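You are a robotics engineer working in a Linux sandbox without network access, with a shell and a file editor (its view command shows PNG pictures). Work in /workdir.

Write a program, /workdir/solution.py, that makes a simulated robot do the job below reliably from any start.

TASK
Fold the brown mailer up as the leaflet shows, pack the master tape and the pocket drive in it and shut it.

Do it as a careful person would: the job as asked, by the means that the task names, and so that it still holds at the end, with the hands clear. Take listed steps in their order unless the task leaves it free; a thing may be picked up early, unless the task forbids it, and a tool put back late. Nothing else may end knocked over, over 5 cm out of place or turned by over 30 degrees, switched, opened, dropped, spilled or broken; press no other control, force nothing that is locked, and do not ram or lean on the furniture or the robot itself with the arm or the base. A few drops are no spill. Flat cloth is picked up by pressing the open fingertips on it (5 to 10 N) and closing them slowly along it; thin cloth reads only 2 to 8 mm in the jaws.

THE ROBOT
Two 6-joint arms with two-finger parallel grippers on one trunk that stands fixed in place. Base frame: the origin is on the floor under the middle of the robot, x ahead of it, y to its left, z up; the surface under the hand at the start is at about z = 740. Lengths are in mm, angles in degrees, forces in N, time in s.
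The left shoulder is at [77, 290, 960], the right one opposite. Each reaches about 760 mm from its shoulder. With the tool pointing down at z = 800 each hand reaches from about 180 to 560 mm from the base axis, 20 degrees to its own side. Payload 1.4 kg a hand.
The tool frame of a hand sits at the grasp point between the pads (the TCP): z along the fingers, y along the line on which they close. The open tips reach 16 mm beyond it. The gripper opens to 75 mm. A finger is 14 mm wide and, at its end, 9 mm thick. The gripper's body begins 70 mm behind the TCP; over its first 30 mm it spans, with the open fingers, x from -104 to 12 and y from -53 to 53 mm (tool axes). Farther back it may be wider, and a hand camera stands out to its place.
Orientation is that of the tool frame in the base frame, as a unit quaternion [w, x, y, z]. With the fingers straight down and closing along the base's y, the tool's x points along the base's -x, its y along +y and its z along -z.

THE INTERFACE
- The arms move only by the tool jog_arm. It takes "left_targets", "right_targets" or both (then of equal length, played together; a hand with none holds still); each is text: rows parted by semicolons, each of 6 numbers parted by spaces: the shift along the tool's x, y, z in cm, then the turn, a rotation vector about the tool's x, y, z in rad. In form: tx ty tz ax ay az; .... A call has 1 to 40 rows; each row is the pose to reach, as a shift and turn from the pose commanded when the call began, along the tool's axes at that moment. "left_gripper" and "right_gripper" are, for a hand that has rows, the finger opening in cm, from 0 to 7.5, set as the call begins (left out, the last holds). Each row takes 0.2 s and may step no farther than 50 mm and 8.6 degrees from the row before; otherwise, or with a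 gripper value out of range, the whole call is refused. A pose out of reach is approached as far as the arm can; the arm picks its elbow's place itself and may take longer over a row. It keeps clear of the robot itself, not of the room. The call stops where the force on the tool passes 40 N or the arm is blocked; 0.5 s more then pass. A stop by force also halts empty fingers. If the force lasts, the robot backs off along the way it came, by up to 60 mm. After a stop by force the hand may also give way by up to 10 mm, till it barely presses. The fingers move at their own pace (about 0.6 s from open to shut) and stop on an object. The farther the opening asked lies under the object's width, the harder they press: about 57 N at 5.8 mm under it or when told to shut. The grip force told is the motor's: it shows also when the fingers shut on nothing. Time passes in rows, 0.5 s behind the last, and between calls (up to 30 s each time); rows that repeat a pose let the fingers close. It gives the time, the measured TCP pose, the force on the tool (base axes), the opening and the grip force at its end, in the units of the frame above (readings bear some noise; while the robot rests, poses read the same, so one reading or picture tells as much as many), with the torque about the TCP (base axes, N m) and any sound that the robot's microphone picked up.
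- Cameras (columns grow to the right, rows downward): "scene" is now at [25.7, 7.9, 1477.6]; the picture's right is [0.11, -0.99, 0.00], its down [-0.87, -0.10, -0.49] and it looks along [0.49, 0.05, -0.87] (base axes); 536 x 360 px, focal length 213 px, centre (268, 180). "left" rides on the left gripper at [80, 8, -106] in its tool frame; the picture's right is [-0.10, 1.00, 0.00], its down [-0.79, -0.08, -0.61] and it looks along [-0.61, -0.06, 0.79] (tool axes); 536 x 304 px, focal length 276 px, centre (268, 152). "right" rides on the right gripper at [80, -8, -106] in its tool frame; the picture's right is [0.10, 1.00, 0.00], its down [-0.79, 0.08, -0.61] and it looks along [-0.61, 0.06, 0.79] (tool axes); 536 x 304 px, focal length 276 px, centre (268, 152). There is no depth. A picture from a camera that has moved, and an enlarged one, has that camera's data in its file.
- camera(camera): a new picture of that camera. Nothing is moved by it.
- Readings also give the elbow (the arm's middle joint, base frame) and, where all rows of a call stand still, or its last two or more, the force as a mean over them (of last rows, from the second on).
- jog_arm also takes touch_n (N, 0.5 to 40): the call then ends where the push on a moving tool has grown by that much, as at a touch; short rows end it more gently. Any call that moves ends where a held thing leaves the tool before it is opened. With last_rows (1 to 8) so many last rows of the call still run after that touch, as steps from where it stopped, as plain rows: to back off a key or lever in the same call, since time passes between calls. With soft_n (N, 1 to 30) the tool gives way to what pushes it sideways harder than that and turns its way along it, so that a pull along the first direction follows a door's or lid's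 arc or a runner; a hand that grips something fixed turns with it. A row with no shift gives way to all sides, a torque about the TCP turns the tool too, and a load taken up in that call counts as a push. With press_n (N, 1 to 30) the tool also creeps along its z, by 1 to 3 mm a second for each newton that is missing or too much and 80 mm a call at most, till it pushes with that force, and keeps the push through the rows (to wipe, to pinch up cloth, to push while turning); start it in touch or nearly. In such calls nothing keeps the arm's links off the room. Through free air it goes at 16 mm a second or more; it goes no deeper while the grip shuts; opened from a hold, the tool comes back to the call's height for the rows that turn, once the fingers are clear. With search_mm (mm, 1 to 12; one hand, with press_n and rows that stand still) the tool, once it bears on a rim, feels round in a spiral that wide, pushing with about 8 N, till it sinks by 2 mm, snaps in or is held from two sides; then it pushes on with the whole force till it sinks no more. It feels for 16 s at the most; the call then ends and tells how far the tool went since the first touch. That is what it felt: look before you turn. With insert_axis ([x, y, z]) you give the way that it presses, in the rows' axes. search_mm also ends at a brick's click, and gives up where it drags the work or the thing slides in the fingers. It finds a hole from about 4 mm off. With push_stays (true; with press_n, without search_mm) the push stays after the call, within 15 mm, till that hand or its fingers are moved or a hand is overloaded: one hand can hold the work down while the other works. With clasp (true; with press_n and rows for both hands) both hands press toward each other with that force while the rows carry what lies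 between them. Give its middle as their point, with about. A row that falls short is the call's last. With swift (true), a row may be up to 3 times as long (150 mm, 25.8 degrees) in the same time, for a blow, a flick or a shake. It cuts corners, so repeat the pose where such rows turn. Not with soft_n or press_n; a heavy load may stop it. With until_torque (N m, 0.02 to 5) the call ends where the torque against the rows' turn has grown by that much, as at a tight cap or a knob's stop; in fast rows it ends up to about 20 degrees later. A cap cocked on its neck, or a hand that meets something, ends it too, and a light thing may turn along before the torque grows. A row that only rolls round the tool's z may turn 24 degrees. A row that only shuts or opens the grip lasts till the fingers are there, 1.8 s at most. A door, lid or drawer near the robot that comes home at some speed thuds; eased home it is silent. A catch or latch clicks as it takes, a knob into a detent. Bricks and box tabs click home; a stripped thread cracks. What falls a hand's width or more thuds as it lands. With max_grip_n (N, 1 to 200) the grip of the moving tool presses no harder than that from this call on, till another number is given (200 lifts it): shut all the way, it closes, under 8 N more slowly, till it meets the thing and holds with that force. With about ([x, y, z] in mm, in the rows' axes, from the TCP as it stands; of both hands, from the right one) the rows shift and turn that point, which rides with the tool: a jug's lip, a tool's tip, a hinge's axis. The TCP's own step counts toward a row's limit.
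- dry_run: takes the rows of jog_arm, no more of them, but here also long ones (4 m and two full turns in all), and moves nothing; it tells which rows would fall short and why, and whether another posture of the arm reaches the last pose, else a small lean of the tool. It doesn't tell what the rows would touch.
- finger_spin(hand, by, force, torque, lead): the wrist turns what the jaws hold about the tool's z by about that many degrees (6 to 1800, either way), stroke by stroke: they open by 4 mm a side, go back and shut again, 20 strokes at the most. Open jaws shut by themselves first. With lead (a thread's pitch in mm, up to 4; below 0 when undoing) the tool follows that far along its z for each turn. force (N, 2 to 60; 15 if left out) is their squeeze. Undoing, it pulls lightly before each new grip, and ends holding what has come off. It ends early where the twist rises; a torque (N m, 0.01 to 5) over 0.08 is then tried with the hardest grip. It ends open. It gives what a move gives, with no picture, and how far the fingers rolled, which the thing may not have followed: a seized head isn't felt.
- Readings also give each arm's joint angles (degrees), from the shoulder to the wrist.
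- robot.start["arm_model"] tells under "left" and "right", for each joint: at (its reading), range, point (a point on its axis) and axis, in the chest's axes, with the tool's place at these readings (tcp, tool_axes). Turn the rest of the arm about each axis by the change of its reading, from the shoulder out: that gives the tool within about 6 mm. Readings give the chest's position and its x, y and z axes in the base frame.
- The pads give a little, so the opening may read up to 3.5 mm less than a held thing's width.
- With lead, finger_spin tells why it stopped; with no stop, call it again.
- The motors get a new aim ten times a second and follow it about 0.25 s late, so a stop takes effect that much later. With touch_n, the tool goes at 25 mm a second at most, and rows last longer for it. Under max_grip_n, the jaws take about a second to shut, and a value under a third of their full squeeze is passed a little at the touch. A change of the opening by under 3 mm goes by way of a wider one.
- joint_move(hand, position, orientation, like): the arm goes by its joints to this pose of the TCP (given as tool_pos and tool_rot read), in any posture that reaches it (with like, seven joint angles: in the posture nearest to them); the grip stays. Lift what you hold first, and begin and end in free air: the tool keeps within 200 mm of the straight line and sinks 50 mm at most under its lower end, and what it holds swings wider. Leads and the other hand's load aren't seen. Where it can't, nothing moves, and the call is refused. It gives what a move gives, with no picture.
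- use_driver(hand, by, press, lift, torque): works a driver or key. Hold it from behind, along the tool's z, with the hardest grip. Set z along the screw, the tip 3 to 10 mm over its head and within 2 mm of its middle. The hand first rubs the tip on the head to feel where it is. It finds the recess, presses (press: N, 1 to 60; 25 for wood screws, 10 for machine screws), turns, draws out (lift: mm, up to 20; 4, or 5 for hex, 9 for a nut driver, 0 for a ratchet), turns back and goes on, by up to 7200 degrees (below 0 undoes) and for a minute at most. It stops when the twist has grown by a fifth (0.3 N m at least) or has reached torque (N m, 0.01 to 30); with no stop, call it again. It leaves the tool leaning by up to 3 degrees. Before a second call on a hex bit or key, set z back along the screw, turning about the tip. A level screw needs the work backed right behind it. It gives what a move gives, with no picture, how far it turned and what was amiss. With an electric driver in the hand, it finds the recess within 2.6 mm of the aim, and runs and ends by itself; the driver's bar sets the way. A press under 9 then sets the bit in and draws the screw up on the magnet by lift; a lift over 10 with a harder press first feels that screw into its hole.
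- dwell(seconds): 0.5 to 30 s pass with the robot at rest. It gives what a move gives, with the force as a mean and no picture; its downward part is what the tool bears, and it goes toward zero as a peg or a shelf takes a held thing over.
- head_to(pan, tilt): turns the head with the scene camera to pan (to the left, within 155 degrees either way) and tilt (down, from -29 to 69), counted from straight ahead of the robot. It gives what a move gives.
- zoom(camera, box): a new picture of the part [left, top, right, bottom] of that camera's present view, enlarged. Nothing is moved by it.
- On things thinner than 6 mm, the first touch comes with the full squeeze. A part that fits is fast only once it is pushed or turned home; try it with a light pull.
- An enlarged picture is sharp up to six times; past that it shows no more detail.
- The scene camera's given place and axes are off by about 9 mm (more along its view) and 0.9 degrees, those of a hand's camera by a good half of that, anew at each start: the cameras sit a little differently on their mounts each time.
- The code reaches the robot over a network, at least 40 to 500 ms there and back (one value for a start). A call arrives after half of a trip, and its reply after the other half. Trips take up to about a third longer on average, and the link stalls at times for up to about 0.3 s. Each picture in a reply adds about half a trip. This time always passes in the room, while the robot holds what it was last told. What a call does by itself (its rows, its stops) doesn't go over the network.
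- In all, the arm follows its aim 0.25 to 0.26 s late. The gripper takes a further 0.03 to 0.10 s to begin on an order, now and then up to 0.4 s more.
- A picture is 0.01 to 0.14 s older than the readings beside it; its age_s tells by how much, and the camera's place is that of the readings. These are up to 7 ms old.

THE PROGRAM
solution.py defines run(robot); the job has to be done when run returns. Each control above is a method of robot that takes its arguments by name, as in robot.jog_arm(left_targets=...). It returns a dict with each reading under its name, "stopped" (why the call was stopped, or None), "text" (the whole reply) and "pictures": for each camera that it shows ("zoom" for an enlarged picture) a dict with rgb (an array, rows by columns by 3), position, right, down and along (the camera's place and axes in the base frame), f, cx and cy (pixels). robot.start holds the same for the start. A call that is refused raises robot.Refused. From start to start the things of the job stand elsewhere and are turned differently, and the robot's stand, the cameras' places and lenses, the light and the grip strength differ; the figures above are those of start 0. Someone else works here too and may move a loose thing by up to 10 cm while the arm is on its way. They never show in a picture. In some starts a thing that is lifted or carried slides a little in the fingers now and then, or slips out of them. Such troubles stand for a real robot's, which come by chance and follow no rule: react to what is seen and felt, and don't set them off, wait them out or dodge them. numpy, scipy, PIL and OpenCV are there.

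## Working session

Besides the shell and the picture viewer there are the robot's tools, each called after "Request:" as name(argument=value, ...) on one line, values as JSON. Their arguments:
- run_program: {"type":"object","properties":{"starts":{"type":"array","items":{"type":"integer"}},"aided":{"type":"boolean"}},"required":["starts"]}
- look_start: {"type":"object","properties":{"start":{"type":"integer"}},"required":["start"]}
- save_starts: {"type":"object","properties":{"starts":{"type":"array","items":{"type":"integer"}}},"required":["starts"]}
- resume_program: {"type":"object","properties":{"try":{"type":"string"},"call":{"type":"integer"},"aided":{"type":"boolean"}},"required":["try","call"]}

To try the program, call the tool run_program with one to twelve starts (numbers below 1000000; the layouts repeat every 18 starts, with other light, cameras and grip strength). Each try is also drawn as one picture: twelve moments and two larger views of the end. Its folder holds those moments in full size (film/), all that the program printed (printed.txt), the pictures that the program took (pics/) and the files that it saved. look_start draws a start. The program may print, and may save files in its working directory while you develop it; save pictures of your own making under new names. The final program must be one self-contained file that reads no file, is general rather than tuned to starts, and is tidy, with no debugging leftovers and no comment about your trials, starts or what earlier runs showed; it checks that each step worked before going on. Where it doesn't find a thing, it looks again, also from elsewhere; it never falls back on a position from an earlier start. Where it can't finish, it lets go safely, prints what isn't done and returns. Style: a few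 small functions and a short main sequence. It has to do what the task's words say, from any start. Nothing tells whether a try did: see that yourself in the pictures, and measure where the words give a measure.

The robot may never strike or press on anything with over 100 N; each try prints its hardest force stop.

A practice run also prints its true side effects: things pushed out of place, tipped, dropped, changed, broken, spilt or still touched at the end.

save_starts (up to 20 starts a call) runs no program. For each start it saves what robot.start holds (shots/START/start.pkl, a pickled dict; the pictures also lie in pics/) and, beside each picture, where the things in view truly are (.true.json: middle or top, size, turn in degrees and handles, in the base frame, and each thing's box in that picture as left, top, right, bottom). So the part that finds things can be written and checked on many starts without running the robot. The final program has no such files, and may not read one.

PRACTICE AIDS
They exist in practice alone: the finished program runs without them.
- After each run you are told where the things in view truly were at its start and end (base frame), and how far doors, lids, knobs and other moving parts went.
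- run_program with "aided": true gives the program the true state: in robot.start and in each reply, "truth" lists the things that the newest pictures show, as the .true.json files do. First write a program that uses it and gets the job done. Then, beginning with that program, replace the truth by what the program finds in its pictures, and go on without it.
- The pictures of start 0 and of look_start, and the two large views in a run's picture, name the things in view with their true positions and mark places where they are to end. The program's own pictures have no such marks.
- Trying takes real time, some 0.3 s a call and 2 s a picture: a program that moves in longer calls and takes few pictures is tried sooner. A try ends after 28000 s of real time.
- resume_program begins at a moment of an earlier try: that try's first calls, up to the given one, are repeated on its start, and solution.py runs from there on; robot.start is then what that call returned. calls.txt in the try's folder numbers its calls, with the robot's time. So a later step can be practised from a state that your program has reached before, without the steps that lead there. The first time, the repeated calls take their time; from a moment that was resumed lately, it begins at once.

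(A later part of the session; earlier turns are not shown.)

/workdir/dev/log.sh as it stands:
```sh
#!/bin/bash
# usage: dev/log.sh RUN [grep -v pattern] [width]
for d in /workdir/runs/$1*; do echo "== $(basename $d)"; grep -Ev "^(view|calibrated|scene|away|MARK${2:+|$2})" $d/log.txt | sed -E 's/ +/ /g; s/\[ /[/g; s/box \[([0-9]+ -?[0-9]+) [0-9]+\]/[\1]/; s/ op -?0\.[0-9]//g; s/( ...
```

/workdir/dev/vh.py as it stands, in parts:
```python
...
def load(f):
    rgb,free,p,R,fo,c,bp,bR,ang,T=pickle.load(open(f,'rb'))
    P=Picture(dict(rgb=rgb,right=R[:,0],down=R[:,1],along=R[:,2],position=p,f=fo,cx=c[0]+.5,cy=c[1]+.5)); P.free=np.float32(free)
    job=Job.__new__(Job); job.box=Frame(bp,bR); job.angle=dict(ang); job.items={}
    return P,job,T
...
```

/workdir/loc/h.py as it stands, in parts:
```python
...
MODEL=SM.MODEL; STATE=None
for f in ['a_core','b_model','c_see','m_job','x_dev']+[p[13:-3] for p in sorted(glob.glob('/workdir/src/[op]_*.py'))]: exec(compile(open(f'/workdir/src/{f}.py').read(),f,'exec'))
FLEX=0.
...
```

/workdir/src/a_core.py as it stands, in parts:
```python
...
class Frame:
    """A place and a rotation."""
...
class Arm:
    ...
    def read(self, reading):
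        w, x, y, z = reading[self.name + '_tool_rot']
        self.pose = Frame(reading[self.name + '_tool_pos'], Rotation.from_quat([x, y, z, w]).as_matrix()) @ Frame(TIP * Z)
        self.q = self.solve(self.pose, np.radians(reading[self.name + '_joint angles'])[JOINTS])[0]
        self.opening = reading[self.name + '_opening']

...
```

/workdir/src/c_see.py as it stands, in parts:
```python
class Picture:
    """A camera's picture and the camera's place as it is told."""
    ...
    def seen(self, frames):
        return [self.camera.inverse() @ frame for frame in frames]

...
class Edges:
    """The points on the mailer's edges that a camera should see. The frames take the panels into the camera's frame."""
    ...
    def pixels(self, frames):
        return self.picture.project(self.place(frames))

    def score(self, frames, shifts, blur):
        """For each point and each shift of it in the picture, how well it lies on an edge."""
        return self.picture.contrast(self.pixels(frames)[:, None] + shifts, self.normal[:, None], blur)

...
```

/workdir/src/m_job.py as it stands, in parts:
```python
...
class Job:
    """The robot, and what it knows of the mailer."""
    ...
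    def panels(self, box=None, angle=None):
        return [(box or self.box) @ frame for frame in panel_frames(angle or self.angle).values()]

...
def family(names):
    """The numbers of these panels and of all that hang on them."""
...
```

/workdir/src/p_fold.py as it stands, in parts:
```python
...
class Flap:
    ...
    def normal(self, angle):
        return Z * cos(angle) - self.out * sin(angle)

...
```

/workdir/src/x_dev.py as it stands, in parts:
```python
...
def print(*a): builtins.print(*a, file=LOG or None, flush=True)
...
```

View /workdir/pics/s.png

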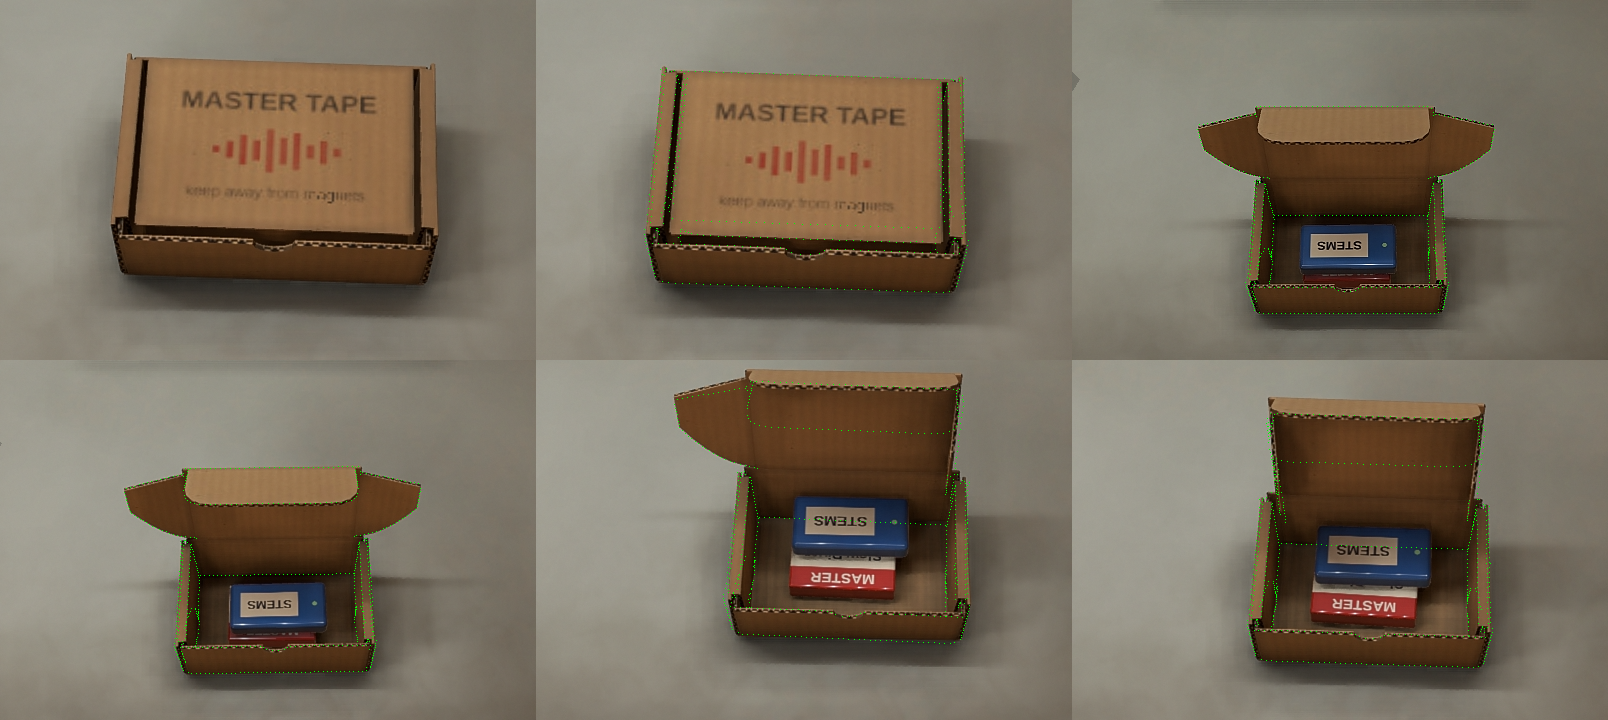

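```bash
cd /workdir && for s in 12 30 48 66 84 102; do echo "== $s"; grep -E '^(calibrated|scene)' runs/047_start$s/log.txt | sed -E 's/ +/ /g' | cut -c1-260;  grep -E '^(touch|FAILED|STOPPED|  TEXT)' runs/047_start$s/log.txt | grep -v 'heard: click' | sed -E 's/ +/ /g; s/\[ /[/g; s/box \[([0-9]+ -?[0-9]+) [0-9]+\]/[\1]/; s/ op -?0\.[0-9]//g; s/ F \[[^]]*\]//g' | cut -c1-150; done
```

```text
== 12
calibrated [ 5.2 -4.5 0. 0.8 0.1 -0.1 0.1 -1.6 0.1 -1.3 -0.5 -2.3 1.2 -0. -0.1 0.1 -10.2 1.5 -1.3 -0.3 -0. 0.5 3.9 -0.5 -0.7 0.8 -3.2 -11.7 -0. -0. 0.3 12.4 2.3
scene [-3.8 -6.4 2.7 -0.3 -0.1 0.1]
touch #68 t=154 [365 8] -49/0 fw=-0 R [27.7 -120. -3.1] L [1. 20.4 2.6]
touch #90 t=219 [366 8] -49/0 bw=0 L [-89.5 204. -2.9] R [-19.1 3.9 5. ]
touch #97 t=235 [366 8] -49/0 bw=2 L [-88. 204. -3.2] R [-19.1 4. 5. ]
 TEXT#107 left hand out of reach, approached as far as the arm can: row 14 (row 14: the arm would meet the robot's body; short by 5.0 mm and 0.0 degre
FAILED the fingers missed the lid #167 t=414 [375 -27] -95/0 R [293.8 -71.5 191.3] op 44.7 L [-56.1 93.4 85. ]
touch #195 t=479 [401 14] -89/0 row=0 R [216.1 -26.7 -3. ] L [-56.6 45.4 90.9] op 2.5
touch #262 t=595 [391 15] -91/0 low=0 L [-200.6 -26.8 -0.2] R [58.4 53.8 91.7] op 2.1
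FAILED the fingers missed the edge of the left outer wall #262 t=595 [391 15] -91/0 R [58.4 53.8 91.7] op 2.1 L [-200.6 -26.8 -0.2]
touch #289 t=647 [394 22] -92/0 low=0 L [-216.6 -26.6 -3.5] R [56.1 53.4 91.8] op 2.5
== 30
calibrated [-11. 4.4 1. 0.9 -0. -0.2 0.1 -1.6 -0.1 -1.1 3.5 -5.2 9.7 -0. 0.2 0.4 -13.2 -4.8 -1.6 -0.1 0.1 0.4 3.9 -0.7 -1.1 1.4 -3.4 -7. 0. -0.2 0.3 11.5 -2.6
scene [ 3.4 1. -1.1 -0.1 0.6 0.8]
touch #68 t=142 [368 16] -48/0 fw=-0 R [29. -119.2 -2.5] L [2. 20.9 1.5]
touch #90 t=206 [369 16] -47/0 bw=0 L [-89. 204.6 -3.9] R [-17.4 6.5 6. ]
touch #97 t=221 [369 16] -47/0 bw=3 L [-88.3 204.5 -3.8] R [-17.5 6.5 6. ]
 TEXT#107 left hand out of reach, approached as far as the arm can: row 15 (row 15: the arm would meet the robot's body; short by 4.0 mm and 1.0 degre
touch #173 t=403 [396 23] -88/0 row=0 R [216.4 -26.3 -2.5] L [-59.4 47.6 87.7] op 2.5
touch #210 t=473 [396 24] -90/0 low=0 L [-204.8 -26. -0.9] R [58.7 54.2 93.2] op 2.1
FAILED the fingers missed the edge of the left outer wall #210 t=473 [396 24] -90/0 R [58.7 54.2 93.2] op 2.1 L [-204.8 -26. -0.9]
touch #240 t=530 [393 28] -91/1 low=0 L [-217.9 -28.3 -4.1] R [57.6 54.1 92.4] op 2.4
STOPPED stopped in row 6 (right hand): the held thing left the tool; the commanded pose is now the measured one
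== 48
calibrated [ 2.4 -9.4 -0.4 0.9 0.1 -0.2 0.1 -1.6 -0.1 -1.2 0.7 4. -0.6 -0.1 -0.1 0.2 -9.3 0.9 -2.1 -0.3 0. 0.5 4.2 -0.6 -1.1 -1.2 -0.8 5.2 0.3 -0.1 0.3 14.9 1.8 -3.4] rms 0.91
scene [ 0.4 -5. 2.7 0.2 -0.3 -0.4]
touch #68 t=126 [363 8] -48/0 fw=0 R [28.7 -120.5 -3.5] L [2.4 21.3 2.5]
touch #90 t=184 [364 8] -48/0 bw=0 L [-88.9 204.3 -2.9] R [-17.6 6.4 4.9]
touch #97 t=198 [364 8] -48/0 bw=3 L [-89.3 203.9 -3.2] R [-17.5 6.4 4.9]
 TEXT#107 left hand out of reach, approached as far as the arm can: row 15 (row 15: the arm would meet the robot's body; short by 4.0 mm and 0.0 degre
touch #188 t=393 [386 8] -86/0 row=1 R [217.1 -28.1 -3.6] L [-65.4 49. 87.9] op 2.2
touch #245 t=481 [392 20] -91/0 low=0 L [-201.7 -25.4 -0.2] R [59.7 52.6 93.7] op 2.3
FAILED the fingers missed the edge of the left outer wall #245 t=481 [392 20] -91/0 R [59.7 52.6 93.7] op 2.3 L [-201.7 -25.4 -0.2]
touch #263 t=514 [395 15] -92/0 low=0 L [-217. -26.4 -3.2] R [60.6 53.5 93.9] op 2.2
 TEXT#304 left hand out of reach, approached as far as the arm can: row 1 (row 1: the arm would meet the robot's body; short by 7.0 mm and 1.0 degrees
STOPPED stopped in row 1 (right hand): the held thing left the tool; the commanded pose is now the measured one
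 TEXT#412 left hand out of reach, approached as far as the arm can: row 4 (row 4: joint 4 at its end (1 is at the shoulder); short by 3.0 mm and 3.0 d
STOPPED stopped in row 4 (right hand): the held thing left the tool; the commanded pose is now the measured one
== 66
calibrated [-4.3 -8.3 0.4 0.7 -0. -0. 0.2 -2. -0.2 -1.5 0.4 1.7 12.2 -0.1 0.1 -0. -9.5 -1.4 -0.5 -0.3 0. 0.5 4.1 -0.3 -0.9 -0.4 -5.4 -0.8 -0.1 0. 0.2 15.2 -0.4 -3.8] rms 0.79
scene [ 0.7 -4.6 2.9 0.2 0.2 0.3]
touch #62 t=115 [369 12] -51/0 fw=-0 R [28.4 -121.3 -2.9] L [2.1 23.4 1.9]
touch #84 t=173 [370 13] -51/0 bw=0 L [-87.7 204.3 -2.8] R [-18.8 5.3 5.4]
touch #91 t=187 [371 13] -51/0 bw=2 L [-87.4 204.6 -2.7] R [-18.6 5.5 5.4]
 TEXT#101 left hand out of reach, approached as far as the arm can: row 15 (row 15: the arm would meet the robot's body; short by 4.0 mm and 1.0 degre
touch #167 t=351 [398 20] -89/1 row=1 R [215.7 -25.5 -2.9] L [-57.3 44.5 89.2] op 2.0
touch #211 t=422 [395 22] -92/0 low=-0 L [-201.4 -26.5 -0.5] R [60. 52. 93.3] op 1.9
FAILED the fingers missed the edge of the left outer wall #211 t=422 [395 22] -92/0 R [60. 52. 93.3] op 1.9 L [-201.4 -26.5 -0.5]
touch #238 t=464 [393 25] -92/0 low=0 L [-217.7 -26.8 -3.7] R [57.8 51.1 93. ] op 2.3
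== 84
calibrated [-21.4 0.4 0.6 0.7 -0.1 -0.2 0.3 -1.5 -0.1 -1.1 -5.3 4.6 -3.5 -0. 0. -0.1 -11.4 -6.9 -1.1 -0.1 0.1 0.6 3.9 -0.4 -0.9 6.6 -2. -2.6 0.1 0.2 0. 13.4 -6.6
scene [ 7.7 -8.2 1. -0.4 0.9 0.4]
touch #68 t=144 [367 18] -48/0 fw=-0 R [27.4 -119.7 -2.3] L [1.6 20.5 1.2]
touch #90 t=209 [367 18] -48/0 bw=0 L [-89.8 205. -4.3] R [-17.7 7.4 6.6]
touch #97 t=224 [368 19] -48/0 bw=2 L [-88.6 205.1 -3.9] R [-17.4 7.4 6.6]
 TEXT#107 left hand out of reach, approached as far as the arm can: row 15 (row 15: the arm would meet the robot's body; short by 4.0 mm and 1.0 degre
touch #173 t=407 [395 28] -90/0 row=0 R [216. -26.9 -2.1] L [-57.2 48.5 93.1] op 2.2
touch #208 t=476 [396 29] -91/1 low=0 L [-218.3 -28. -4.2] R [60. 54.2 91.3] op 2.4
STOPPED stopped in row 6 (right hand): the held thing left the tool; the commanded pose is now the measured one
== 102
calibrated [-25.1 -5.7 0.5 0.9 -0.1 -0.2 0.1 -1.3 -0.2 -1.2 2. -3.8 6.8 0. 0.2 -0.1 -8.9 -8.1 -0.8 -0.1 0.1 0.4 3.9 -0.5 -0.8 5.8 -0.2 -3.6 -0. 0.1 -0.1 15.2 -7.1
scene [ 8.9 -7.3 1. 0.1 1. 0.3]
touch #62 t=146 [370 20] -52/0 fw=0 R [27.4 -119.6 -1.6] L [3. 22.8 0.2]
touch #84 t=215 [371 20] -51/0 bw=0 L [-90.1 205. -4.5] R [-17.3 6.2 6.7]
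touch #91 t=232 [371 20] -51/0 bw=3 L [-88.7 205. -4.6] R [-17.3 6.3 6.7]
touch #180 t=464 [401 28] -88/0 row=1 R [215.3 -27.6 -1.8] L [-57.4 46.7 88.9] op 2.2
touch #238 t=572 [398 26] -90/0 low=0 L [-185.8 -17.4 -0.8] R [60.1 52.4 90.7] op 2.3
FAILED the fingers missed the edge of the left outer wall #238 t=572 [398 26] -90/0 R [60.1 52.4 90.7] op 2.3 L [-185.8 -17.4 -0.8]
touch #268 t=635 [400 33] -91/0 low=0 L [-193.4 -22.9 -1.7] R [60.1 53.6 94.3] op 2.6
FAILED the fingers missed the edge of the left outer wall #268 t=635 [400 33] -91/0 R [60.1 53.6 94.3] op 2.6 L [-193.4 -22.9 -1.7]
touch #298 t=698 [402 36] -91/0 low=0 L [-192.7 -21.3 -1.4] R [59. 53.6 92.8] op 2.1
FAILED the fingers missed the edge of the left outer wall #298 t=698 [402 36] -91/0 R [59. 53.6 92.8] op 2.1 L [-192.7 -21.3 -1.4]
```

```bash
cd /workdir && for s in 12 30 48 66 84 102; do echo "== $s"; grep -E '^(deep|jam|shut|light|stroke|backed|MARK side|  TEXT.*click)' runs/047_start$s/log.txt | sed -E 's/ +/ /g; s/\[ /[/g; s/box \[([0-9]+ -?[0-9]+) [0-9]+\]//; s/ #[0-9]+ t=[0-9]+//; s/-?[0-9]+\/([0-9]+)/\/\1/; s/[rl]ow=[0-9?]+ //; s/[rl]wt=//; s/[rl]iw=[0-9?]+ //; s/ [RL] \[ ?-?([0-9.]+) +(-?[0-9.]+) +([0-9.]+) *\] F \[ ?[-0-9.]+ +[-0-9.]+ +([-0-9.]+) *\]/ z\3 F\4/; s/ TEXT#[0-9]+ heard://; s/ op / o/; s/fw=[0-9?]+ //; s/\.[0-9]? F/ F/' | awk '{printf "%s; ", $0} /MARK/{print ""}' | sed -E 's/stroke +/s/g; s/light +/L/g; s/shut +/SH/g; s/ +/ /g; s/\/0 / /g' | cut -c1-900; done
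```

```text
== 12
deep  96 bw=90 z20 F-1.6 o46.0; SH 68 bw=91 z21 F-2.9 o8.4; L/8 69 z32 F3. o8.6; s/8 69 z32 F-12.2 o8.6; s/7 69 z30 F-14. o8.6; s/2 69 z22 F-13.8 o8.8; SH 69 bw=91 z20 F1. o8.7; L 70 z36 F1.3 o10.0; s 70 z37 F-15.9 o9.4; s 70 z37 F-19.7 o9.4; s 70 z36 F-23.7 o9.0; SH 70 bw=91 z36 F0.2 o8.6; L/1 69 z38 F0.3 o8.5; s 69 z37 F-14.3 o8.9; s 69 z38 F-17.7 o8.9; s 70 z38 F-21.5 o8.8; SH 70 bw=90 z37 F0.1 o8.8; L 69 z38 F-0.5 o8.6; s 69 z39 F-19.8 o8.6; s 70 z37 F-23.8 o8.6; s 77 z33 F-26.5 o8.8; SH 78 bw=90 z37 F-1.2 o8.7; L 79 z37 F1.1 o11.0; click; s 81 z35 F-11.3 o11.5; SH 81 bw=90 z34 F0.2 o10.9; MARK sideright 250; 
deep  92 bw=85? z21 F-1.1 o46.4; SH 69 bw=85? z22 F-2.3 o8.2; L/2 71 z35 F2.5 o12.6; s 71 z28 F-9.4 o12.6; s 71 z24 F-9.5 o12.6; SH 68 bw=85? z25 F-1. o8.3; L/4 70 z35 F0.8 o9.3; s 70 z29 F-12.6 o8.8; s 70 z28 F-16. o8.8; s 70 z28 F-19.9 o8.8; SH 71 bw=85? z30 F-2.3 o8.8; L/4 69 z36 F0.2 o9.4; s 72 z29 F-11.4 o9.4; s 72 z29 F-14.6 o9.4; s 72 z29 F-18.1 o8.9; SH 71 bw=85? z30 F-2.3 o8.9; L/2 69 z33 F0.5 o8.9; click; s 80 z27 F-15.5 o9.2; SH 80 bw=85? z29 F-1.4 o9.1; MARK sideleft 335; 
== 30
deep  96 bw=88 z19 F-1.2 o46.3; SH 69 bw=88 z20 F-1.5 o8.2; L 69 z37 F0.8 o8.8; s 69 z38 F-14.6 o8.7; s 71 z37 F-17.6 o8.8; click; s 80 z36 F-20.7 o9.2; SH 81 bw=89 z36 F0.1 o9.2; MARK sideright 198; 
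deep  95 bw=85? z21 F-2. o46.6; SH 68 bw=85? z22 F-3.5 o8.2; L/6 69 z34 F3.3 o8.9; s/2 69 z28 F-8.6 o8.8; s 69 z24 F-9.4 o9.0; SH 69 bw=85? z25 F-1.4 o9.0; L/2 71 z34 F2.2 o12.1; s 71 z27 F-10.8 o12.0; s 71 z24 F-11.8 o12.4; SH 69 bw=85? z26 F-1.2 o8.6; L 69 z38 F-0.2 o9.9; click; s 80 z33 F-12.5 o10.6; SH 80 bw=85? z34 F-0.7 o10.2; MARK sideleft 277; 
== 48
deep  96 bw=90 z20 F-1.4 o45.7; SH 68 bw=90 z20 F-2. o8.7; L 69 z37 F0.8 o9.0; s 76 z37 F-14.6 o8.8; s 76 z37 F-17.6 o8.8; s 76 z37 F-21.5 o8.8; SH 76 bw=89 z36 F0.4 o8.8; L 78 z37 F0.8 o9.0; s 78 z38 F-16.7 o9.0; s 79 z38 F-20.3 o9.0; s 80 z36 F-24.3 o9.0; click; SH 80 bw=89 z37 F0. o9.0; MARK sideright 221; 
deep  97 bw=88 z20 F-0.2 o45.6; SH 68 bw=88 z20 F-0.8 o8.3; L 69 z36 F1.3 o8.9; s 68 z34 F-13.5 o8.9; s 68 z35 F-16.3 o8.9; s 68 z34 F-19.8 o8.9; SH 68 bw=88? z36 F-1.5 o8.8; L 70 z37 F0.8 o8.7; s 70 z35 F-15.6 o8.6; s 71 z35 F-19.1 o8.6; s 72 z34 F-22.9 o8.6; SH 73 bw=88? z36 F-1.6 o8.6; L 70 z37 F0.2 o9.1; s 70 z36 F-14.8 o9.0; s 70 z36 F-17.3 o9.0; s 72 z35 F-20.5 o9.0; SH 71 bw=88? z37 F-1.7 o8.7; L 70 z37 F0.7 o8.6; s 70 z35 F-18.6 o8.6; s 70 z33 F-22. o8.6; s 70 z33 F-27.2 o8.6; SH 70 bw=88? z37 F-2.7 o8.5; L/1 69 z46 F-3.8 o10.6; s 70 z42 F-15.4 o10.6; s 70 z40 F-15.9 o10.7; s 70 z38 F-17.3 o10.7; SH/2 70 bw=88? z41 F-1.6 o9.2; L/2 69 z50 F-5.1 o10.1; s 69 z42 F-18.9 o10.5; s 69 z36 F-18.6 o11.4; s 70 z27 F-17.6 o10.4; click; MARK sideleft 330; 
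SH bw=91 l=91 tf=88 llw=98 rlw=96 z142 F2.4 o48.2; 
== 66
deep  95 bw=91 z21 F-1.3 o46.5; SH 69 bw=91 z21 F-1.7 o8.2; L 69 z35 F1.9 o8.3; s 70 z35 F-12.5 o9.0; s 70 z27 F-11.1 o9.2; s 70 z15 F-8.8 o9.2; SH 70 bw=91 z15 F0.1 o8.1; L 69 z32 F2.3 o9.1; s 79 z31 F-13.7 o9.5; click; s 80 z31 F-16.9 o9.5; SH 80 bw=91 z30 F0.4 o10.0; MARK sideright 199; 
deep  97 bw=88? z18 F0.4 o45.7; SH 68 bw=88? z19 F-0.3 o8.5; L 70 z35 F2.7 o8.4; s 70 z33 F-12.6 o8.4; s 70 z33 F-15.3 o8.4; s 70 z32 F-18.9 o8.4; SH 70 bw=88? z34 F-1.5 o8.4; L 70 z35 F3. o9.4; s 70 z34 F-14.2 o8.9; s 70 z33 F-17.4 o8.9; s 70 z31 F-21. o8.9; SH 71 bw=88? z35 F-2.5 o8.8; L/1 69 z36 F1.5 o9.2; click; s 80 z32 F-11.8 o9.6; SH 80 bw=88? z34 F-1.2 o9.7; MARK sideleft 277; 
== 84
deep  96 bw=88 z18 F0.1 o46.5; SH 68 bw=88 z18 F-0.8 o8.0; L 69 z35 F2.4 o8.9; click; s 81 z32 F-11.2 o9.3; SH 81 bw=89 z32 F-0.1 o9.2; MARK sideright 196; 
deep  95 bw=86 z19 F0.1 o46.0; SH 68 bw=86 z21 F-1.7 o8.4; L 69 z35 F2.1 o9.3; click; s 81 z31 F-10.4 o9.7; SH 81 bw=86? z32 F-0.9 o9.6; MARK sideleft 231; 
== 102
deep  95 bw=90 z20 F-2.2 o46.0; SH 68 bw=90 z22 F-3.4 o8.5; L/1 69 z35 F2. o9.0; s 69 z34 F-12.4 o8.5; s 69 z34 F-15.5 o8.5; s 69 z34 F-19.3 o8.5; SH 69 bw=91 z33 F0.3 o8.5; L 69 z36 F1.6 o10.4; s 70 z36 F-15.1 o10.4; s 70 z26 F-13. o10.6; s 70 z19 F-13.4 o11.1; SH 70 bw=91 z18 F0.4 o8.9; L/6 68 z31 F2.4 o9.1; s/4 68 z28 F-10.3 o9.2; s 69 z22 F-10.6 o9.1; SH 69 bw=91 z22 F-0.4 o9.0; L 69 z36 F0.7 o9.4; click; s 81 z34 F-16.6 o9.7; SH 81 bw=91 z32 F0.9 o9.4; MARK sideright 226; 
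```

```bash
cd /workdir && dev/log.sh 047_start12 'dragged|touch|lift|over|ear|deep|light|stroke|shut|roll' 150 | sed -n '14,44p' | sed -E 's/ (rfe|rbe|lfe|lbe)=[^ ]*//g'; dev/log.sh 047_start48 '' 170 | grep -A14 -E '^item master' | tail -22 | sed -E 's/ (rfe|rbe|lfe|lbe|row|low|rwt|lwt|riw|liw)=[^ ]*//g'
```

```text
look #83 fit 0.98 box [360 10 740] -48 err [-5 2 ] 0 tilt 0 fw=84(86)
look #87 fit 0.99 box [360 9 740] -48 err [-5 1] 0 tilt 0 fw=84(86)
look #94 fit 0.98 box [360 9 740] -48 err [-5 1] 0 tilt 0 fw=83(86)
look #101 fit 0.97 box [360 10 740] -48 err [-5 2] 0 tilt 0 fw=83(86) bw=9(9)
 TEXT#107 left hand out of reach, approached as far as the arm can: row 14 (row 14: the arm would meet the robot's body; short by 5 mm and 0 degrees)
rest #109 t=271 [365 8] -48/0 bw=77 l=1 llw=19 L [-91 134 159] F [0 0 -1 ] R [140 0 2] F [-0 -0 -17]
look #114 fit 0.98 box [360 9 740] -48 err [-4 1] 0 tilt 0 fw=84(86?) bw=78(77) llw=19(19)
carried #120 t=293 [390 24] -91/0 L [-26 -52 34] F [-0 -0 1 ] op 2.4
look #126 fit 0.99 box [385 25 740] -90 err [-4 1] 0 tilt 0 fw=85(86?) bw=74(74?) llw=19(19)
grip #131 t=312 [388 23] -92/0 fw=91 L [-46 -54 34] F [0 0 -15] op 2.2
rest #135 t=327 [389 23] -91/0 fw=91 bw=65 R [121 16 93] F [0 -0 0] L [-47 -54 34] F [0 0 -15] op 2.2
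rest #139 t=344 [389 24] -91/0 fw=91 bw=65 R [122 -16 80] F [2 -0 2] L [-47 -54 34] F [0 0 -15] op 2.2
look #145 fit 0.96 box [385 24 740] -90 err [-5 1] 0 tilt 0 fw=85(86?) bw=66(66?) llw=18(19)
grip #150 t=364 [386 25] -89/0 fw=91 R [49 -52 34] F [0 -0 -15] op 2.4
rest #154 t=379 [390 20] -92/0 fw=92 bw=77 L [-121 21 96] F [-0 -0 0] R [51 -51 34 ] F [-0 -0 -16] op 2.4
rest #158 t=395 [389 21] -91/0 fw=92 bw=77 L [-121 -16 84] F [0 0 0 ] R [51 -51 34] F [-0 -0 -16] op 2.4
look #164 fit 0.77 box [386 24 740] -90 err [-4 1] 0 tilt 0 fw=85(86?) bw=63(76?) llw=18(18)
FAILED the fingers missed the lid #167 t=414 [375 -27] -95/0 R [293 -71 191] F [-0 -0 -0] op 44 L [-56 93 85 ] F [0 -0 -0]
look #173 fit 0.36 box [371 -3 740] -94 err [-2 23] 0 tilt 0 fw=85(86?) bw=62(74?) llw=18(19)
look #174 fit 0.98 box [369 -24 740] -94 err [-4 2] 0 tilt 0 fw=85(86?) bw=74(74?) llw=19(19)
carried #180 t=451 [391 20] -91/2 L [-27 -50 41] F [-0 -0 0] op 2.5
look #186 fit 0.99 box [386 21 740] -90 err [-4 1] 0 tilt 0 fw=85(86?) bw=73(73?) llw=18(19)
held #191 t=470 [401 14] -89/0 fw=86 bw=92 l=-2 L [-52 53 91 ] F [-0 0 -14] op 2.5
look #192 fit 0.97 box [396 15 740] -88 err [-5 1] 0 tilt 0 fw=85(86) bw=92(92) llw=18(-1)
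look #199 fit 0.96 box [395 16 740] -89 err [-4 1] 0 tilt 0 fw=85(86) bw=92(91) row=13(13?) llw=18(-0)
 TEXT#242 heard: click
look #250 fit 0.97 box [384 14 740] -90 err [-4 1] 0 tilt 0 fw=85(86?) bw=90(90?) row=89(90) rwt=92(81) riw=93(98?) 
held #255 t=578 [390 14] -91/0 fw=86 bw=90 l=1 R [58 53 91] F [-0 -0 -15] op 2.1
look #256 fit 0.94 box [385 15 740] -90 err [-4 1] 0 tilt 0 fw=85(86) bw=90(90) row=89(90) rwt=93(81) riw=92(98) lbe
flatten #258 t=585 [392 15] -92/2 llw=-28 l=3 bw=90 L [-106 63 121] F [-0 2 -0]
flat #259 t=586 [392 15] -92/2 llw=-4 l=3 bw=90 L [-147 6 140] F [-0 -0 0]
--
item master tape [340.0, -408.0, 748] -73 0 False
item master tape [340.0, -408.0, 748] -73 0 False
gripped #348 t=622 [390 21] -90/0 R [429 -48 8] F [-0 0 -1] op 56.7
lowered #352 t=633 [390 21] -90/0 l=1 fw=89 R [-2 2 18] F [0 0 -1] op 56.7
packed #355 t=636 [388 21] -90/0 l=-1 fw=88 R [0 -25 116] F [-0 -0 1] op 63.7
look #357 fit 0.86 box [385 22 740] -89 err [-2 1] 0 tilt 0 fw=85(88?) bw=83(82?) llw=13(-4
item master tape [391.0, 24.0, 751] 90 0 False
[-3 3 2]
item pocket drive [472.0, -406.0, 748] 8 0 False
item pocket drive [472.0, -406.0, 748] 8 0 False
gripped #365 t=646 [388 21] -90/0 R [426 80 9] F [0 -0 -1 ] op 45.1
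lowered #369 t=654 [388 21] -90/0 l=-1 fw=88 R [-0 2 34] F [0 0 -0] op 45.1
packed #372 t=658 [388 21] -90/0 l=-1 fw=88 R [-0 -24 118] F [0 -0 0] op 51.8
look #374 fit 0.94 box [385 22 740] -89 err [-2 1] 0 tilt 0 fw=85(88?) bw=82(82?) llw=6(-4)
item pocket drive [390.0, 18.0, 768] 91 0 False
[3 2 20]
clamp #381 t=670 [391 19] -88/0 bw=86 l=5 tf=-1 llw=-1 L [-59 53 114 ] F [0 0 -14] op 2.4
look #382 fit 0.92 box [388 21 740] -87 err [-2 2] 0 tilt 0 fw=85(88) bw=88(86) llw=5(-1)
tuck 20 #384 t=678 [390 22] -92/0 bw=86 l=8 tf=20 R [14 67 192] F [0 -5 -0] op 53 L [-60 55 113] F [0 6 -14] op 2 LIMIT {'trail left': np.float64(14.6)}
tuck 68 #385 t=680 [390 22] -92/0 bw=86 l=8 tf=61 R [14 49 172 ] F [1 -3 -3] op 53 L [-59 54 114] F [0 2 -14] op 2 LIMIT {'trail left': np.float64(13.9)}
tuck 117 #386 t=682 [391 22] -91/0 bw=86 l=7 tf=118 R [20 38 130] F [-1 2 -5 ] op 54 L [-57 53 114] F [-0 -1 -13] op 2.3
```

```bash
cd /workdir && ls shots | tr '\n' ' '; python3 - <<'E'
import json,glob,collections
c=collections.Counter()
for f in glob.glob('/workdir/shots/*/pics/*scene.true.json'):
    d=json.load(open(f)); d=d if isinstance(d,list) else d.get('things',d)
    for t in d:
        if 'mailer' not in t['name']: c[t['name']]+=1
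print(c)
for s in range(18):
    f=glob.glob('/workdir/shots/%d/pics/*.true.json'%s); o={}
    for g in f:
        d=json.load(open(g)); d=d if isinstance(d,list) else d.get('things',d)
        for t in d:
            if t['name'] in('master tape','pocket drive','brown mailer'): o[t['name'][:4]]=([round(v) for v in t['centre']],t['yaw'])
    print(s,o)
E
cat dev/top.py; ls runs/047_start12/*.pkl | tr '\n' ' ' | sed 's/runs.047_start12.//g'
```

```text
0 1 10 11 12 13 14 15 16 17 2 3 30 4 48 5 6 66 7 8 9 Counter({'master tape': 21, 'pocket drive': 21, 'green plug': 12, 'red plug': 11, 'green synth lead': 6, 'red synth lead': 6, 'white plug': 3})
0 {'brow': ([476, 83, 742], -16.0), 'mast': ([398, -150, 748], 117.0), 'pock': ([524, -165, 748], 25.0)}
1 {'brow': ([296, 113, 742], 178.0), 'mast': ([210, -247, 748], 146.0), 'pock': ([340, -332, 748], -95.0)}
2 {'brow': ([425, 170, 742], -146.0), 'mast': ([354, -300, 748], 8.0), 'pock': ([643, -224, 748], -132.0)}
3 {'brow': ([311, 96, 742], 54.0), 'mast': ([423, -137, 748], -99.0), 'pock': ([607, 62, 748], -12.0)}
4 {'brow': ([279, 92, 741], -73.0), 'mast': ([237, -158, 748], -5.0), 'pock': ([297, -307, 748], -138.0)}
5 {'brow': ([426, 34, 741], -124.0), 'mast': ([277, -155, 750], 156.0), 'pock': ([412, -221, 748], 120.0)}
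6 {'brow': ([357, 153, 741], -126.0), 'mast': ([305, -124, 748], -37.0), 'pock': ([491, -264, 748], -94.0)}
7 {'brow': ([436, 99, 742], 4.0), 'mast': ([427, -185, 748], 63.0), 'pock': ([292, -99, 748], -133.0)}
8 {'brow': ([328, -68, 741], -126.0), 'mast': ([487, -168, 751], -102.0), 'pock': ([380, -296, 750], 22.0)}
9 {'brow': ([417, 43, 742], -104.0), 'mast': ([460, -287, 748], -110.0), 'pock': ([560, -127, 750], 159.0)}
10 {'brow': ([430, 68, 742], -70.0), 'mast': ([344, -147, 748], 101.0), 'pock': ([567, -172, 748], -165.0)}
11 {'brow': ([358, 9, 742], -103.0), 'mast': ([479, -209, 748], -95.0), 'pock': ([378, -212, 750], 63.0)}
12 {'brow': ([378, 2, 741], -80.0), 'mast': ([363, -278, 748], -73.0), 'pock': ([552, -222, 748], 9.0)}
13 {'brow': ([320, -25, 741], -101.0), 'mast': ([331, -332, 748], -162.0), 'pock': ([508, -202, 750], 137.0)}
14 {'brow': ([364, 100, 742], 28.0), 'mast': ([298, -122, 748], 127.0), 'pock': ([498, -187, 748], 101.0)}
15 {'brow': ([367, 123, 742], -22.0), 'mast': ([579, -128, 748], 136.0), 'pock': ([557, 59, 751], -160.0)}
16 {'brow': ([254, -24, 742], -53.0), 'mast': ([483, -112, 748], -152.0), 'pock': ([316, -208, 750], 95.0)}
17 {'brow': ([397, 154, 741], -116.0), 'mast': ([545, -265, 748], -12.0), 'pock': ([508, -141, 748], -53.0)}
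import cv2,numpy as np,json,sys,pickle
def top(im,c,z=740,k=3):
    g=np.mgrid[950:50:-k,650:-650:-k].transpose(1,2,0); P=np.insert(g.astype(float),2,z,axis=2)-c['position']
    d=P@np.array(c['along']); u=c['cx']-.5+c['f']*(P@np.array(c['right']))/d; v=c['cy']-.5+c['f']*(P@np.array(c['down']))/d
    o=cv2.remap(im,np.float32(u),np.float32(v),cv2.INTER_LINEAR)
    for x in range(100,950,100): o[(950-x)//k,::4]=(0,255,255) if x==400 else (255,255,255)
    for y in range(-600,650,100): o[::4,(650-y)//k]=(0,255,255) if y==0 else (255,255,255)
    return o
if __name__=='__main__':
    ims=[]
    for s in eval(sys.argv[1]):
        st=pickle.load(open(f'shots/{s}/start.pkl','rb')); c=st['pictures']['scene']
        o=top(np.ascontiguousarray(c['rgb'][...,::-1]),c); cv2.putText(o,str(s),(5,25),0,.9,(0,0,255),2); ims.append(o)
    cv2.imwrite('pics/s.png',np.vstack([np.hstack(ims[i:i+4]) for i in range(0,len(ims),4)]))
hand344.pkl hand347.pkl hand361.pkl hand364.pkl item034.pkl item041.pkl item043.pkl item050.pkl item337.pkl item339.pkl item352.pkl item354.pkl item356.pkl item369.pkl look031.pkl look056.pkl look062.pkl look073.pkl look083.pkl look087.pkl look094.pkl look101.pkl look114.pkl look126.pkl look145.pkl look164.pkl look173.pkl look174.pkl look186.pkl look192.pkl look199.pkl look250.pkl look256.pkl look268.pkl look280.pkl look286.pkl look293.pkl look335.pkl look350.pkl look367.pkl look375.pkl look387.pkl look393.pkl look405.pkl marks.pkl scene032.pkl 
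```

```bash
cd /workdir && python3 - <<'E'
import cv2,glob,numpy as np,pickle
ims=[]
for s in (12,30,48,66,84,102):
    fs=sorted(glob.glob(f'runs/047_start{s}/item*.pkl'))
    for f in [fs[0],fs[2]]+(fs[5:6]+fs[8:9] if len(fs)>8 else fs[1:2]+fs[3:4]):
        d=pickle.load(open(f,'rb')); ims.append(cv2.resize(d[0][...,::-1],(402,240)))
cv2.imwrite('pics/s.png',np.vstack([np.hstack(ims[i:i+4]) for i in range(0,16,4)]))
ims=[cv2.resize(pickle.load(open(glob.glob(f'runs/047_start{s}/scene*.pkl')[0],'rb'))[0][...,::-1],None,fx=1.5,fy=1.5) for s in (12,30,66,102)]
cv2.imwrite('pics/t.png',np.vstack([np.hstack(ims[:2]),np.hstack(ims[2:])]))
E
```

```text
(no output)
```

View /workdir/pics/s.png

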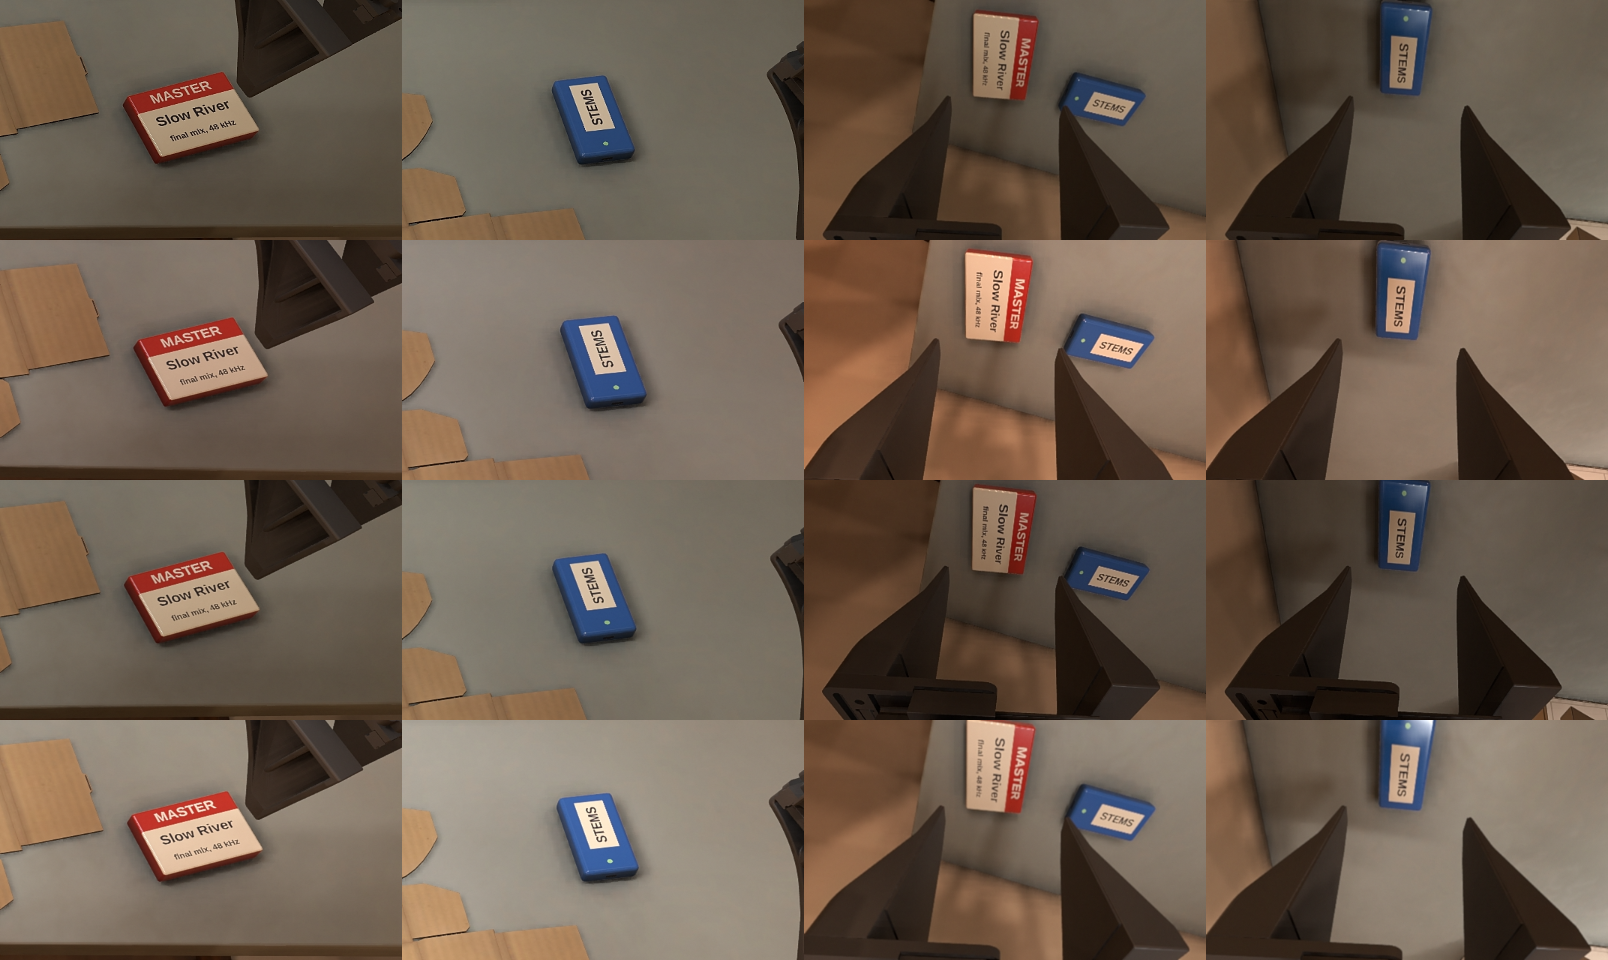

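View /workdir/pics/t.png

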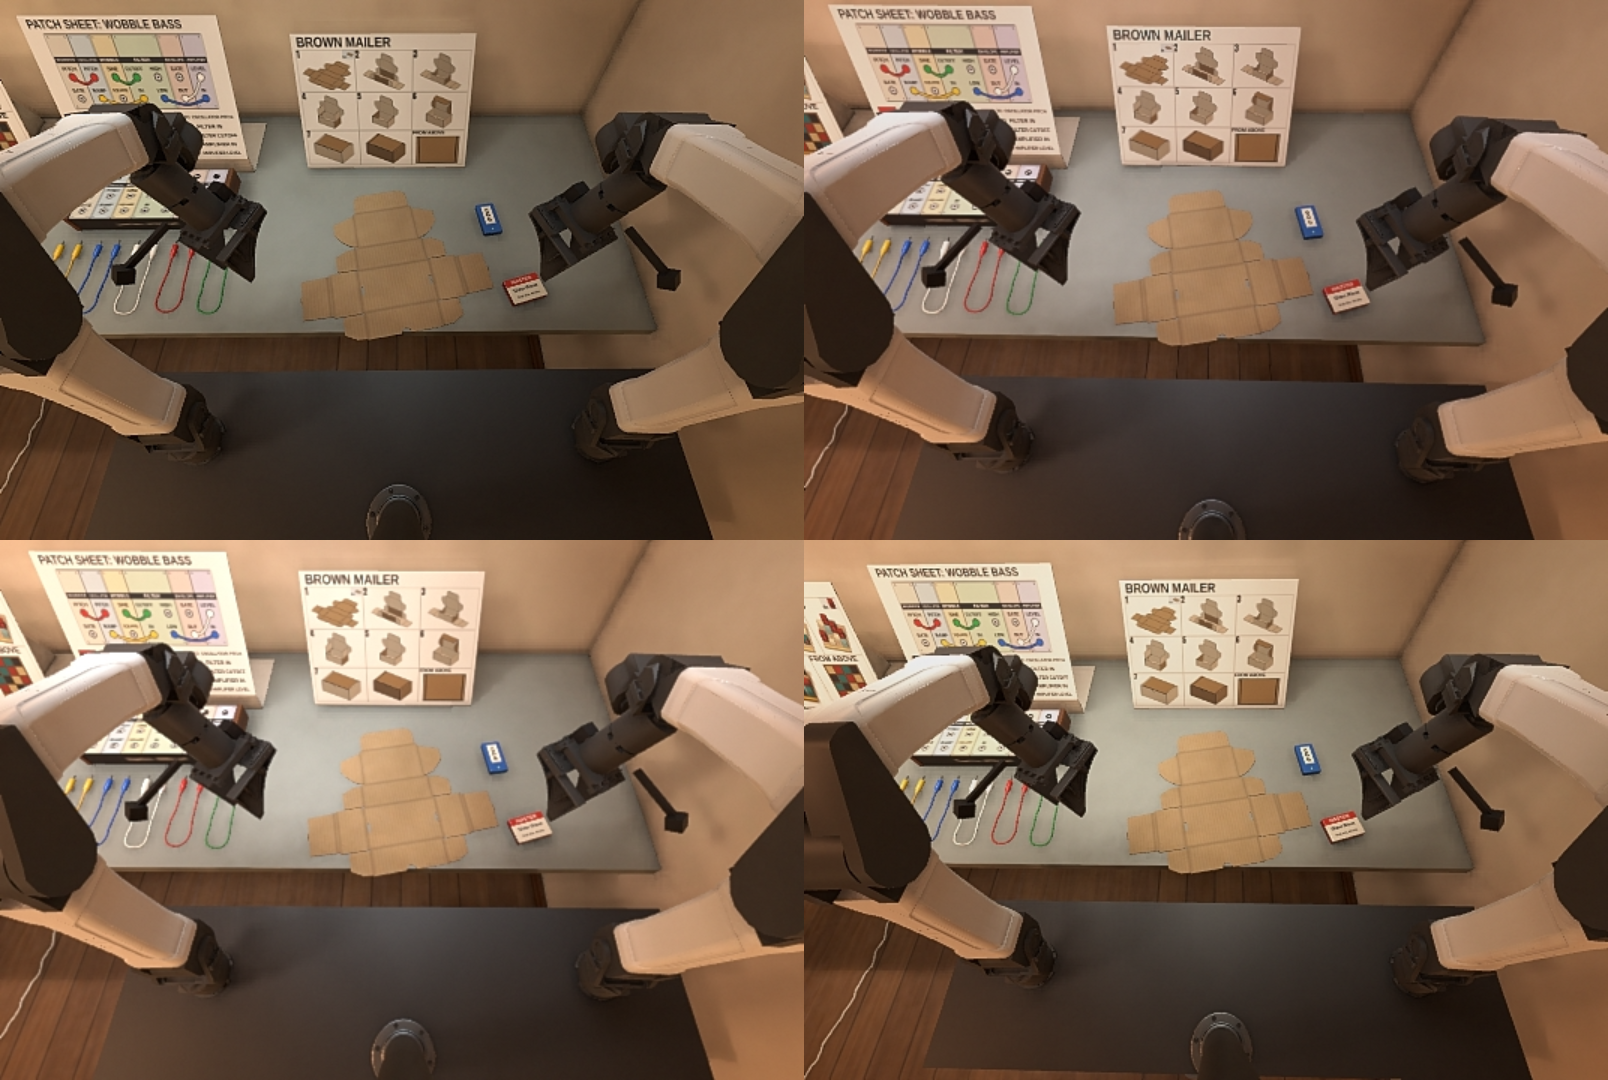

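```bash
cd /workdir && cat > dev/ev.py <<'E'
import sys,glob,pickle,os,time,numpy as np
def say(*a): pass
def looked(*a): pass
def report(*a): pass
for f in ('a_core','b_model','c_see','m_job'): exec(open(f'/workdir/src/{f}.py').read())
np.set_printoptions(precision=1,suppress=True,linewidth=200)
def ini(n): return ''.join(w[0] for w in n.split())
def load(f):
    rgb,free,p,R,fo,c,bp,bR,angle,truth=pickle.load(open(f,'rb'))
    pic=Picture(dict(rgb=rgb,right=R[:,0],down=R[:,1],along=R[:,2],position=p,f=fo,cx=c[0]+.5,cy=c[1]+.5)); pic.free=np.float32(free)
    job=Job.__new__(Job); job.box=Frame(bp,bR); job.angle=dict(angle)
    return job,pic,truth
def draw(job,pic):
    frames=pic.seen(job.panels()); im=np.uint8(pic.rgb[...,::-1]).copy()
    for u,v in Edges(pic,frames).pixels(frames): im[int(round(v))%360,int(round(u))%536]=(0,255,0)
    return im
E
cat > dev/e1.py <<'E'
exec(open('/workdir/dev/ev.py').read())
def curve(job,pic,name,angles):
    out=[]
    for a in angles:
        frames=pic.seen(job.panels(angle={**job.angle,name:a})); e=Edges(pic,frames)
        s=e.score(frames,np.linspace(-2,2,3)[:,None]*e.normal[:,None],1.2).max(axis=1)
        own=np.isin(e.panel,family([name]))
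        out.append('%d:%.0f(%d,%.2f)'%(a,(s-.5).sum(),own.sum(),s[own].mean() if own.any() else 0))
    print(' '.join(out))
for f in ('047_start12/look387','047_start30/look329','047_start48/look394','047_start48/look416','047_start48/look436','047_start12/look405'):
    job,pic,t=load(f'runs/{f}.pkl'); print(f,t['tuck flap']['now']); curve(job,pic,'tuck flap',range(24,84,4))
job,pic,t=load('runs/047_start48/look460.pkl'); job.angle.update({'tuck flap':88,'back wall':91}); curve(job,pic,'lid',range(70,98,2))
E
python3 dev/e1.py
```

```text
047_start12/look387 68.1
24:100(34,0.01) 28:100(34,0.01) 32:102(34,0.07) 36:128(34,0.83) 40:106(68,0.43) 44:112(68,0.43) 48:112(68,0.43) 52:113(68,0.44) 56:116(75,0.49) 60:139(92,0.75) 64:133(91,0.67) 68:114(92,0.47) 72:113(92,0.46) 76:112(91,0.45) 80:111(91,0.44)
047_start30/look329 70.2
24:83(34,0.01) 28:83(34,0.01) 32:85(34,0.08) 36:110(34,0.83) 40:78(68,0.39) 44:93(68,0.39) 48:93(68,0.39) 52:93(68,0.40) 56:95(70,0.44) 60:116(92,0.68) 64:108(92,0.58) 68:91(92,0.40) 72:90(92,0.39) 76:88(92,0.37) 80:87(91,0.36)
047_start48/look394 68.6
24:99(34,0.01) 28:99(34,0.01) 32:99(34,0.01) 36:129(34,0.87) 40:112(68,0.43) 44:112(68,0.44) 48:112(68,0.44) 52:112(68,0.44) 56:114(75,0.47) 60:121(92,0.55) 64:136(92,0.72) 68:117(92,0.51) 72:111(92,0.44) 76:110(91,0.44) 80:110(90,0.44)
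047_start48/look416 55.3
24:59(26,0.03) 28:76(34,0.66) 32:76(34,0.64) 36:58(34,0.11) 40:65(68,0.36) 44:59(68,0.31) 48:58(68,0.31) 52:58(68,0.31) 56:59(70,0.33) 60:58(92,0.35) 64:58(92,0.36) 68:58(92,0.36) 72:58(92,0.36) 76:58(92,0.36) 80:59(91,0.37)
047_start48/look436 51.7
24:107(34,0.79) 28:102(34,0.64) 32:84(34,0.07) 36:87(34,0.18) 40:87(68,0.35) 44:87(68,0.35) 48:86(68,0.36) 52:85(68,0.35) 56:92(92,0.48) 60:91(92,0.48) 64:91(92,0.49) 68:91(92,0.49) 72:89(92,0.49) 76:88(91,0.48) 80:87(90,0.47)
047_start12/look405 54.5
24:102(34,0.00) 28:102(34,0.01) 32:102(34,0.01) 36:130(34,0.84) 40:120(68,0.44) 44:115(68,0.45) 48:136(68,0.74) 52:128(68,0.63) 56:114(70,0.43) 60:110(92,0.40) 64:109(92,0.39) 68:108(92,0.38) 72:108(92,0.38) 76:108(91,0.38) 80:108(91,0.37)
70:84(211,0.47) 72:82(213,0.46) 74:86(215,0.48) 76:89(225,0.49) 78:89(226,0.49) 80:90(220,0.49) 82:93(217,0.51) 84:97(215,0.52) 86:97(213,0.52) 88:96(206,0.51) 90:139(174,0.69) 92:134(174,0.66) 94:127(172,0.61) 96:116(170,0.55)
```

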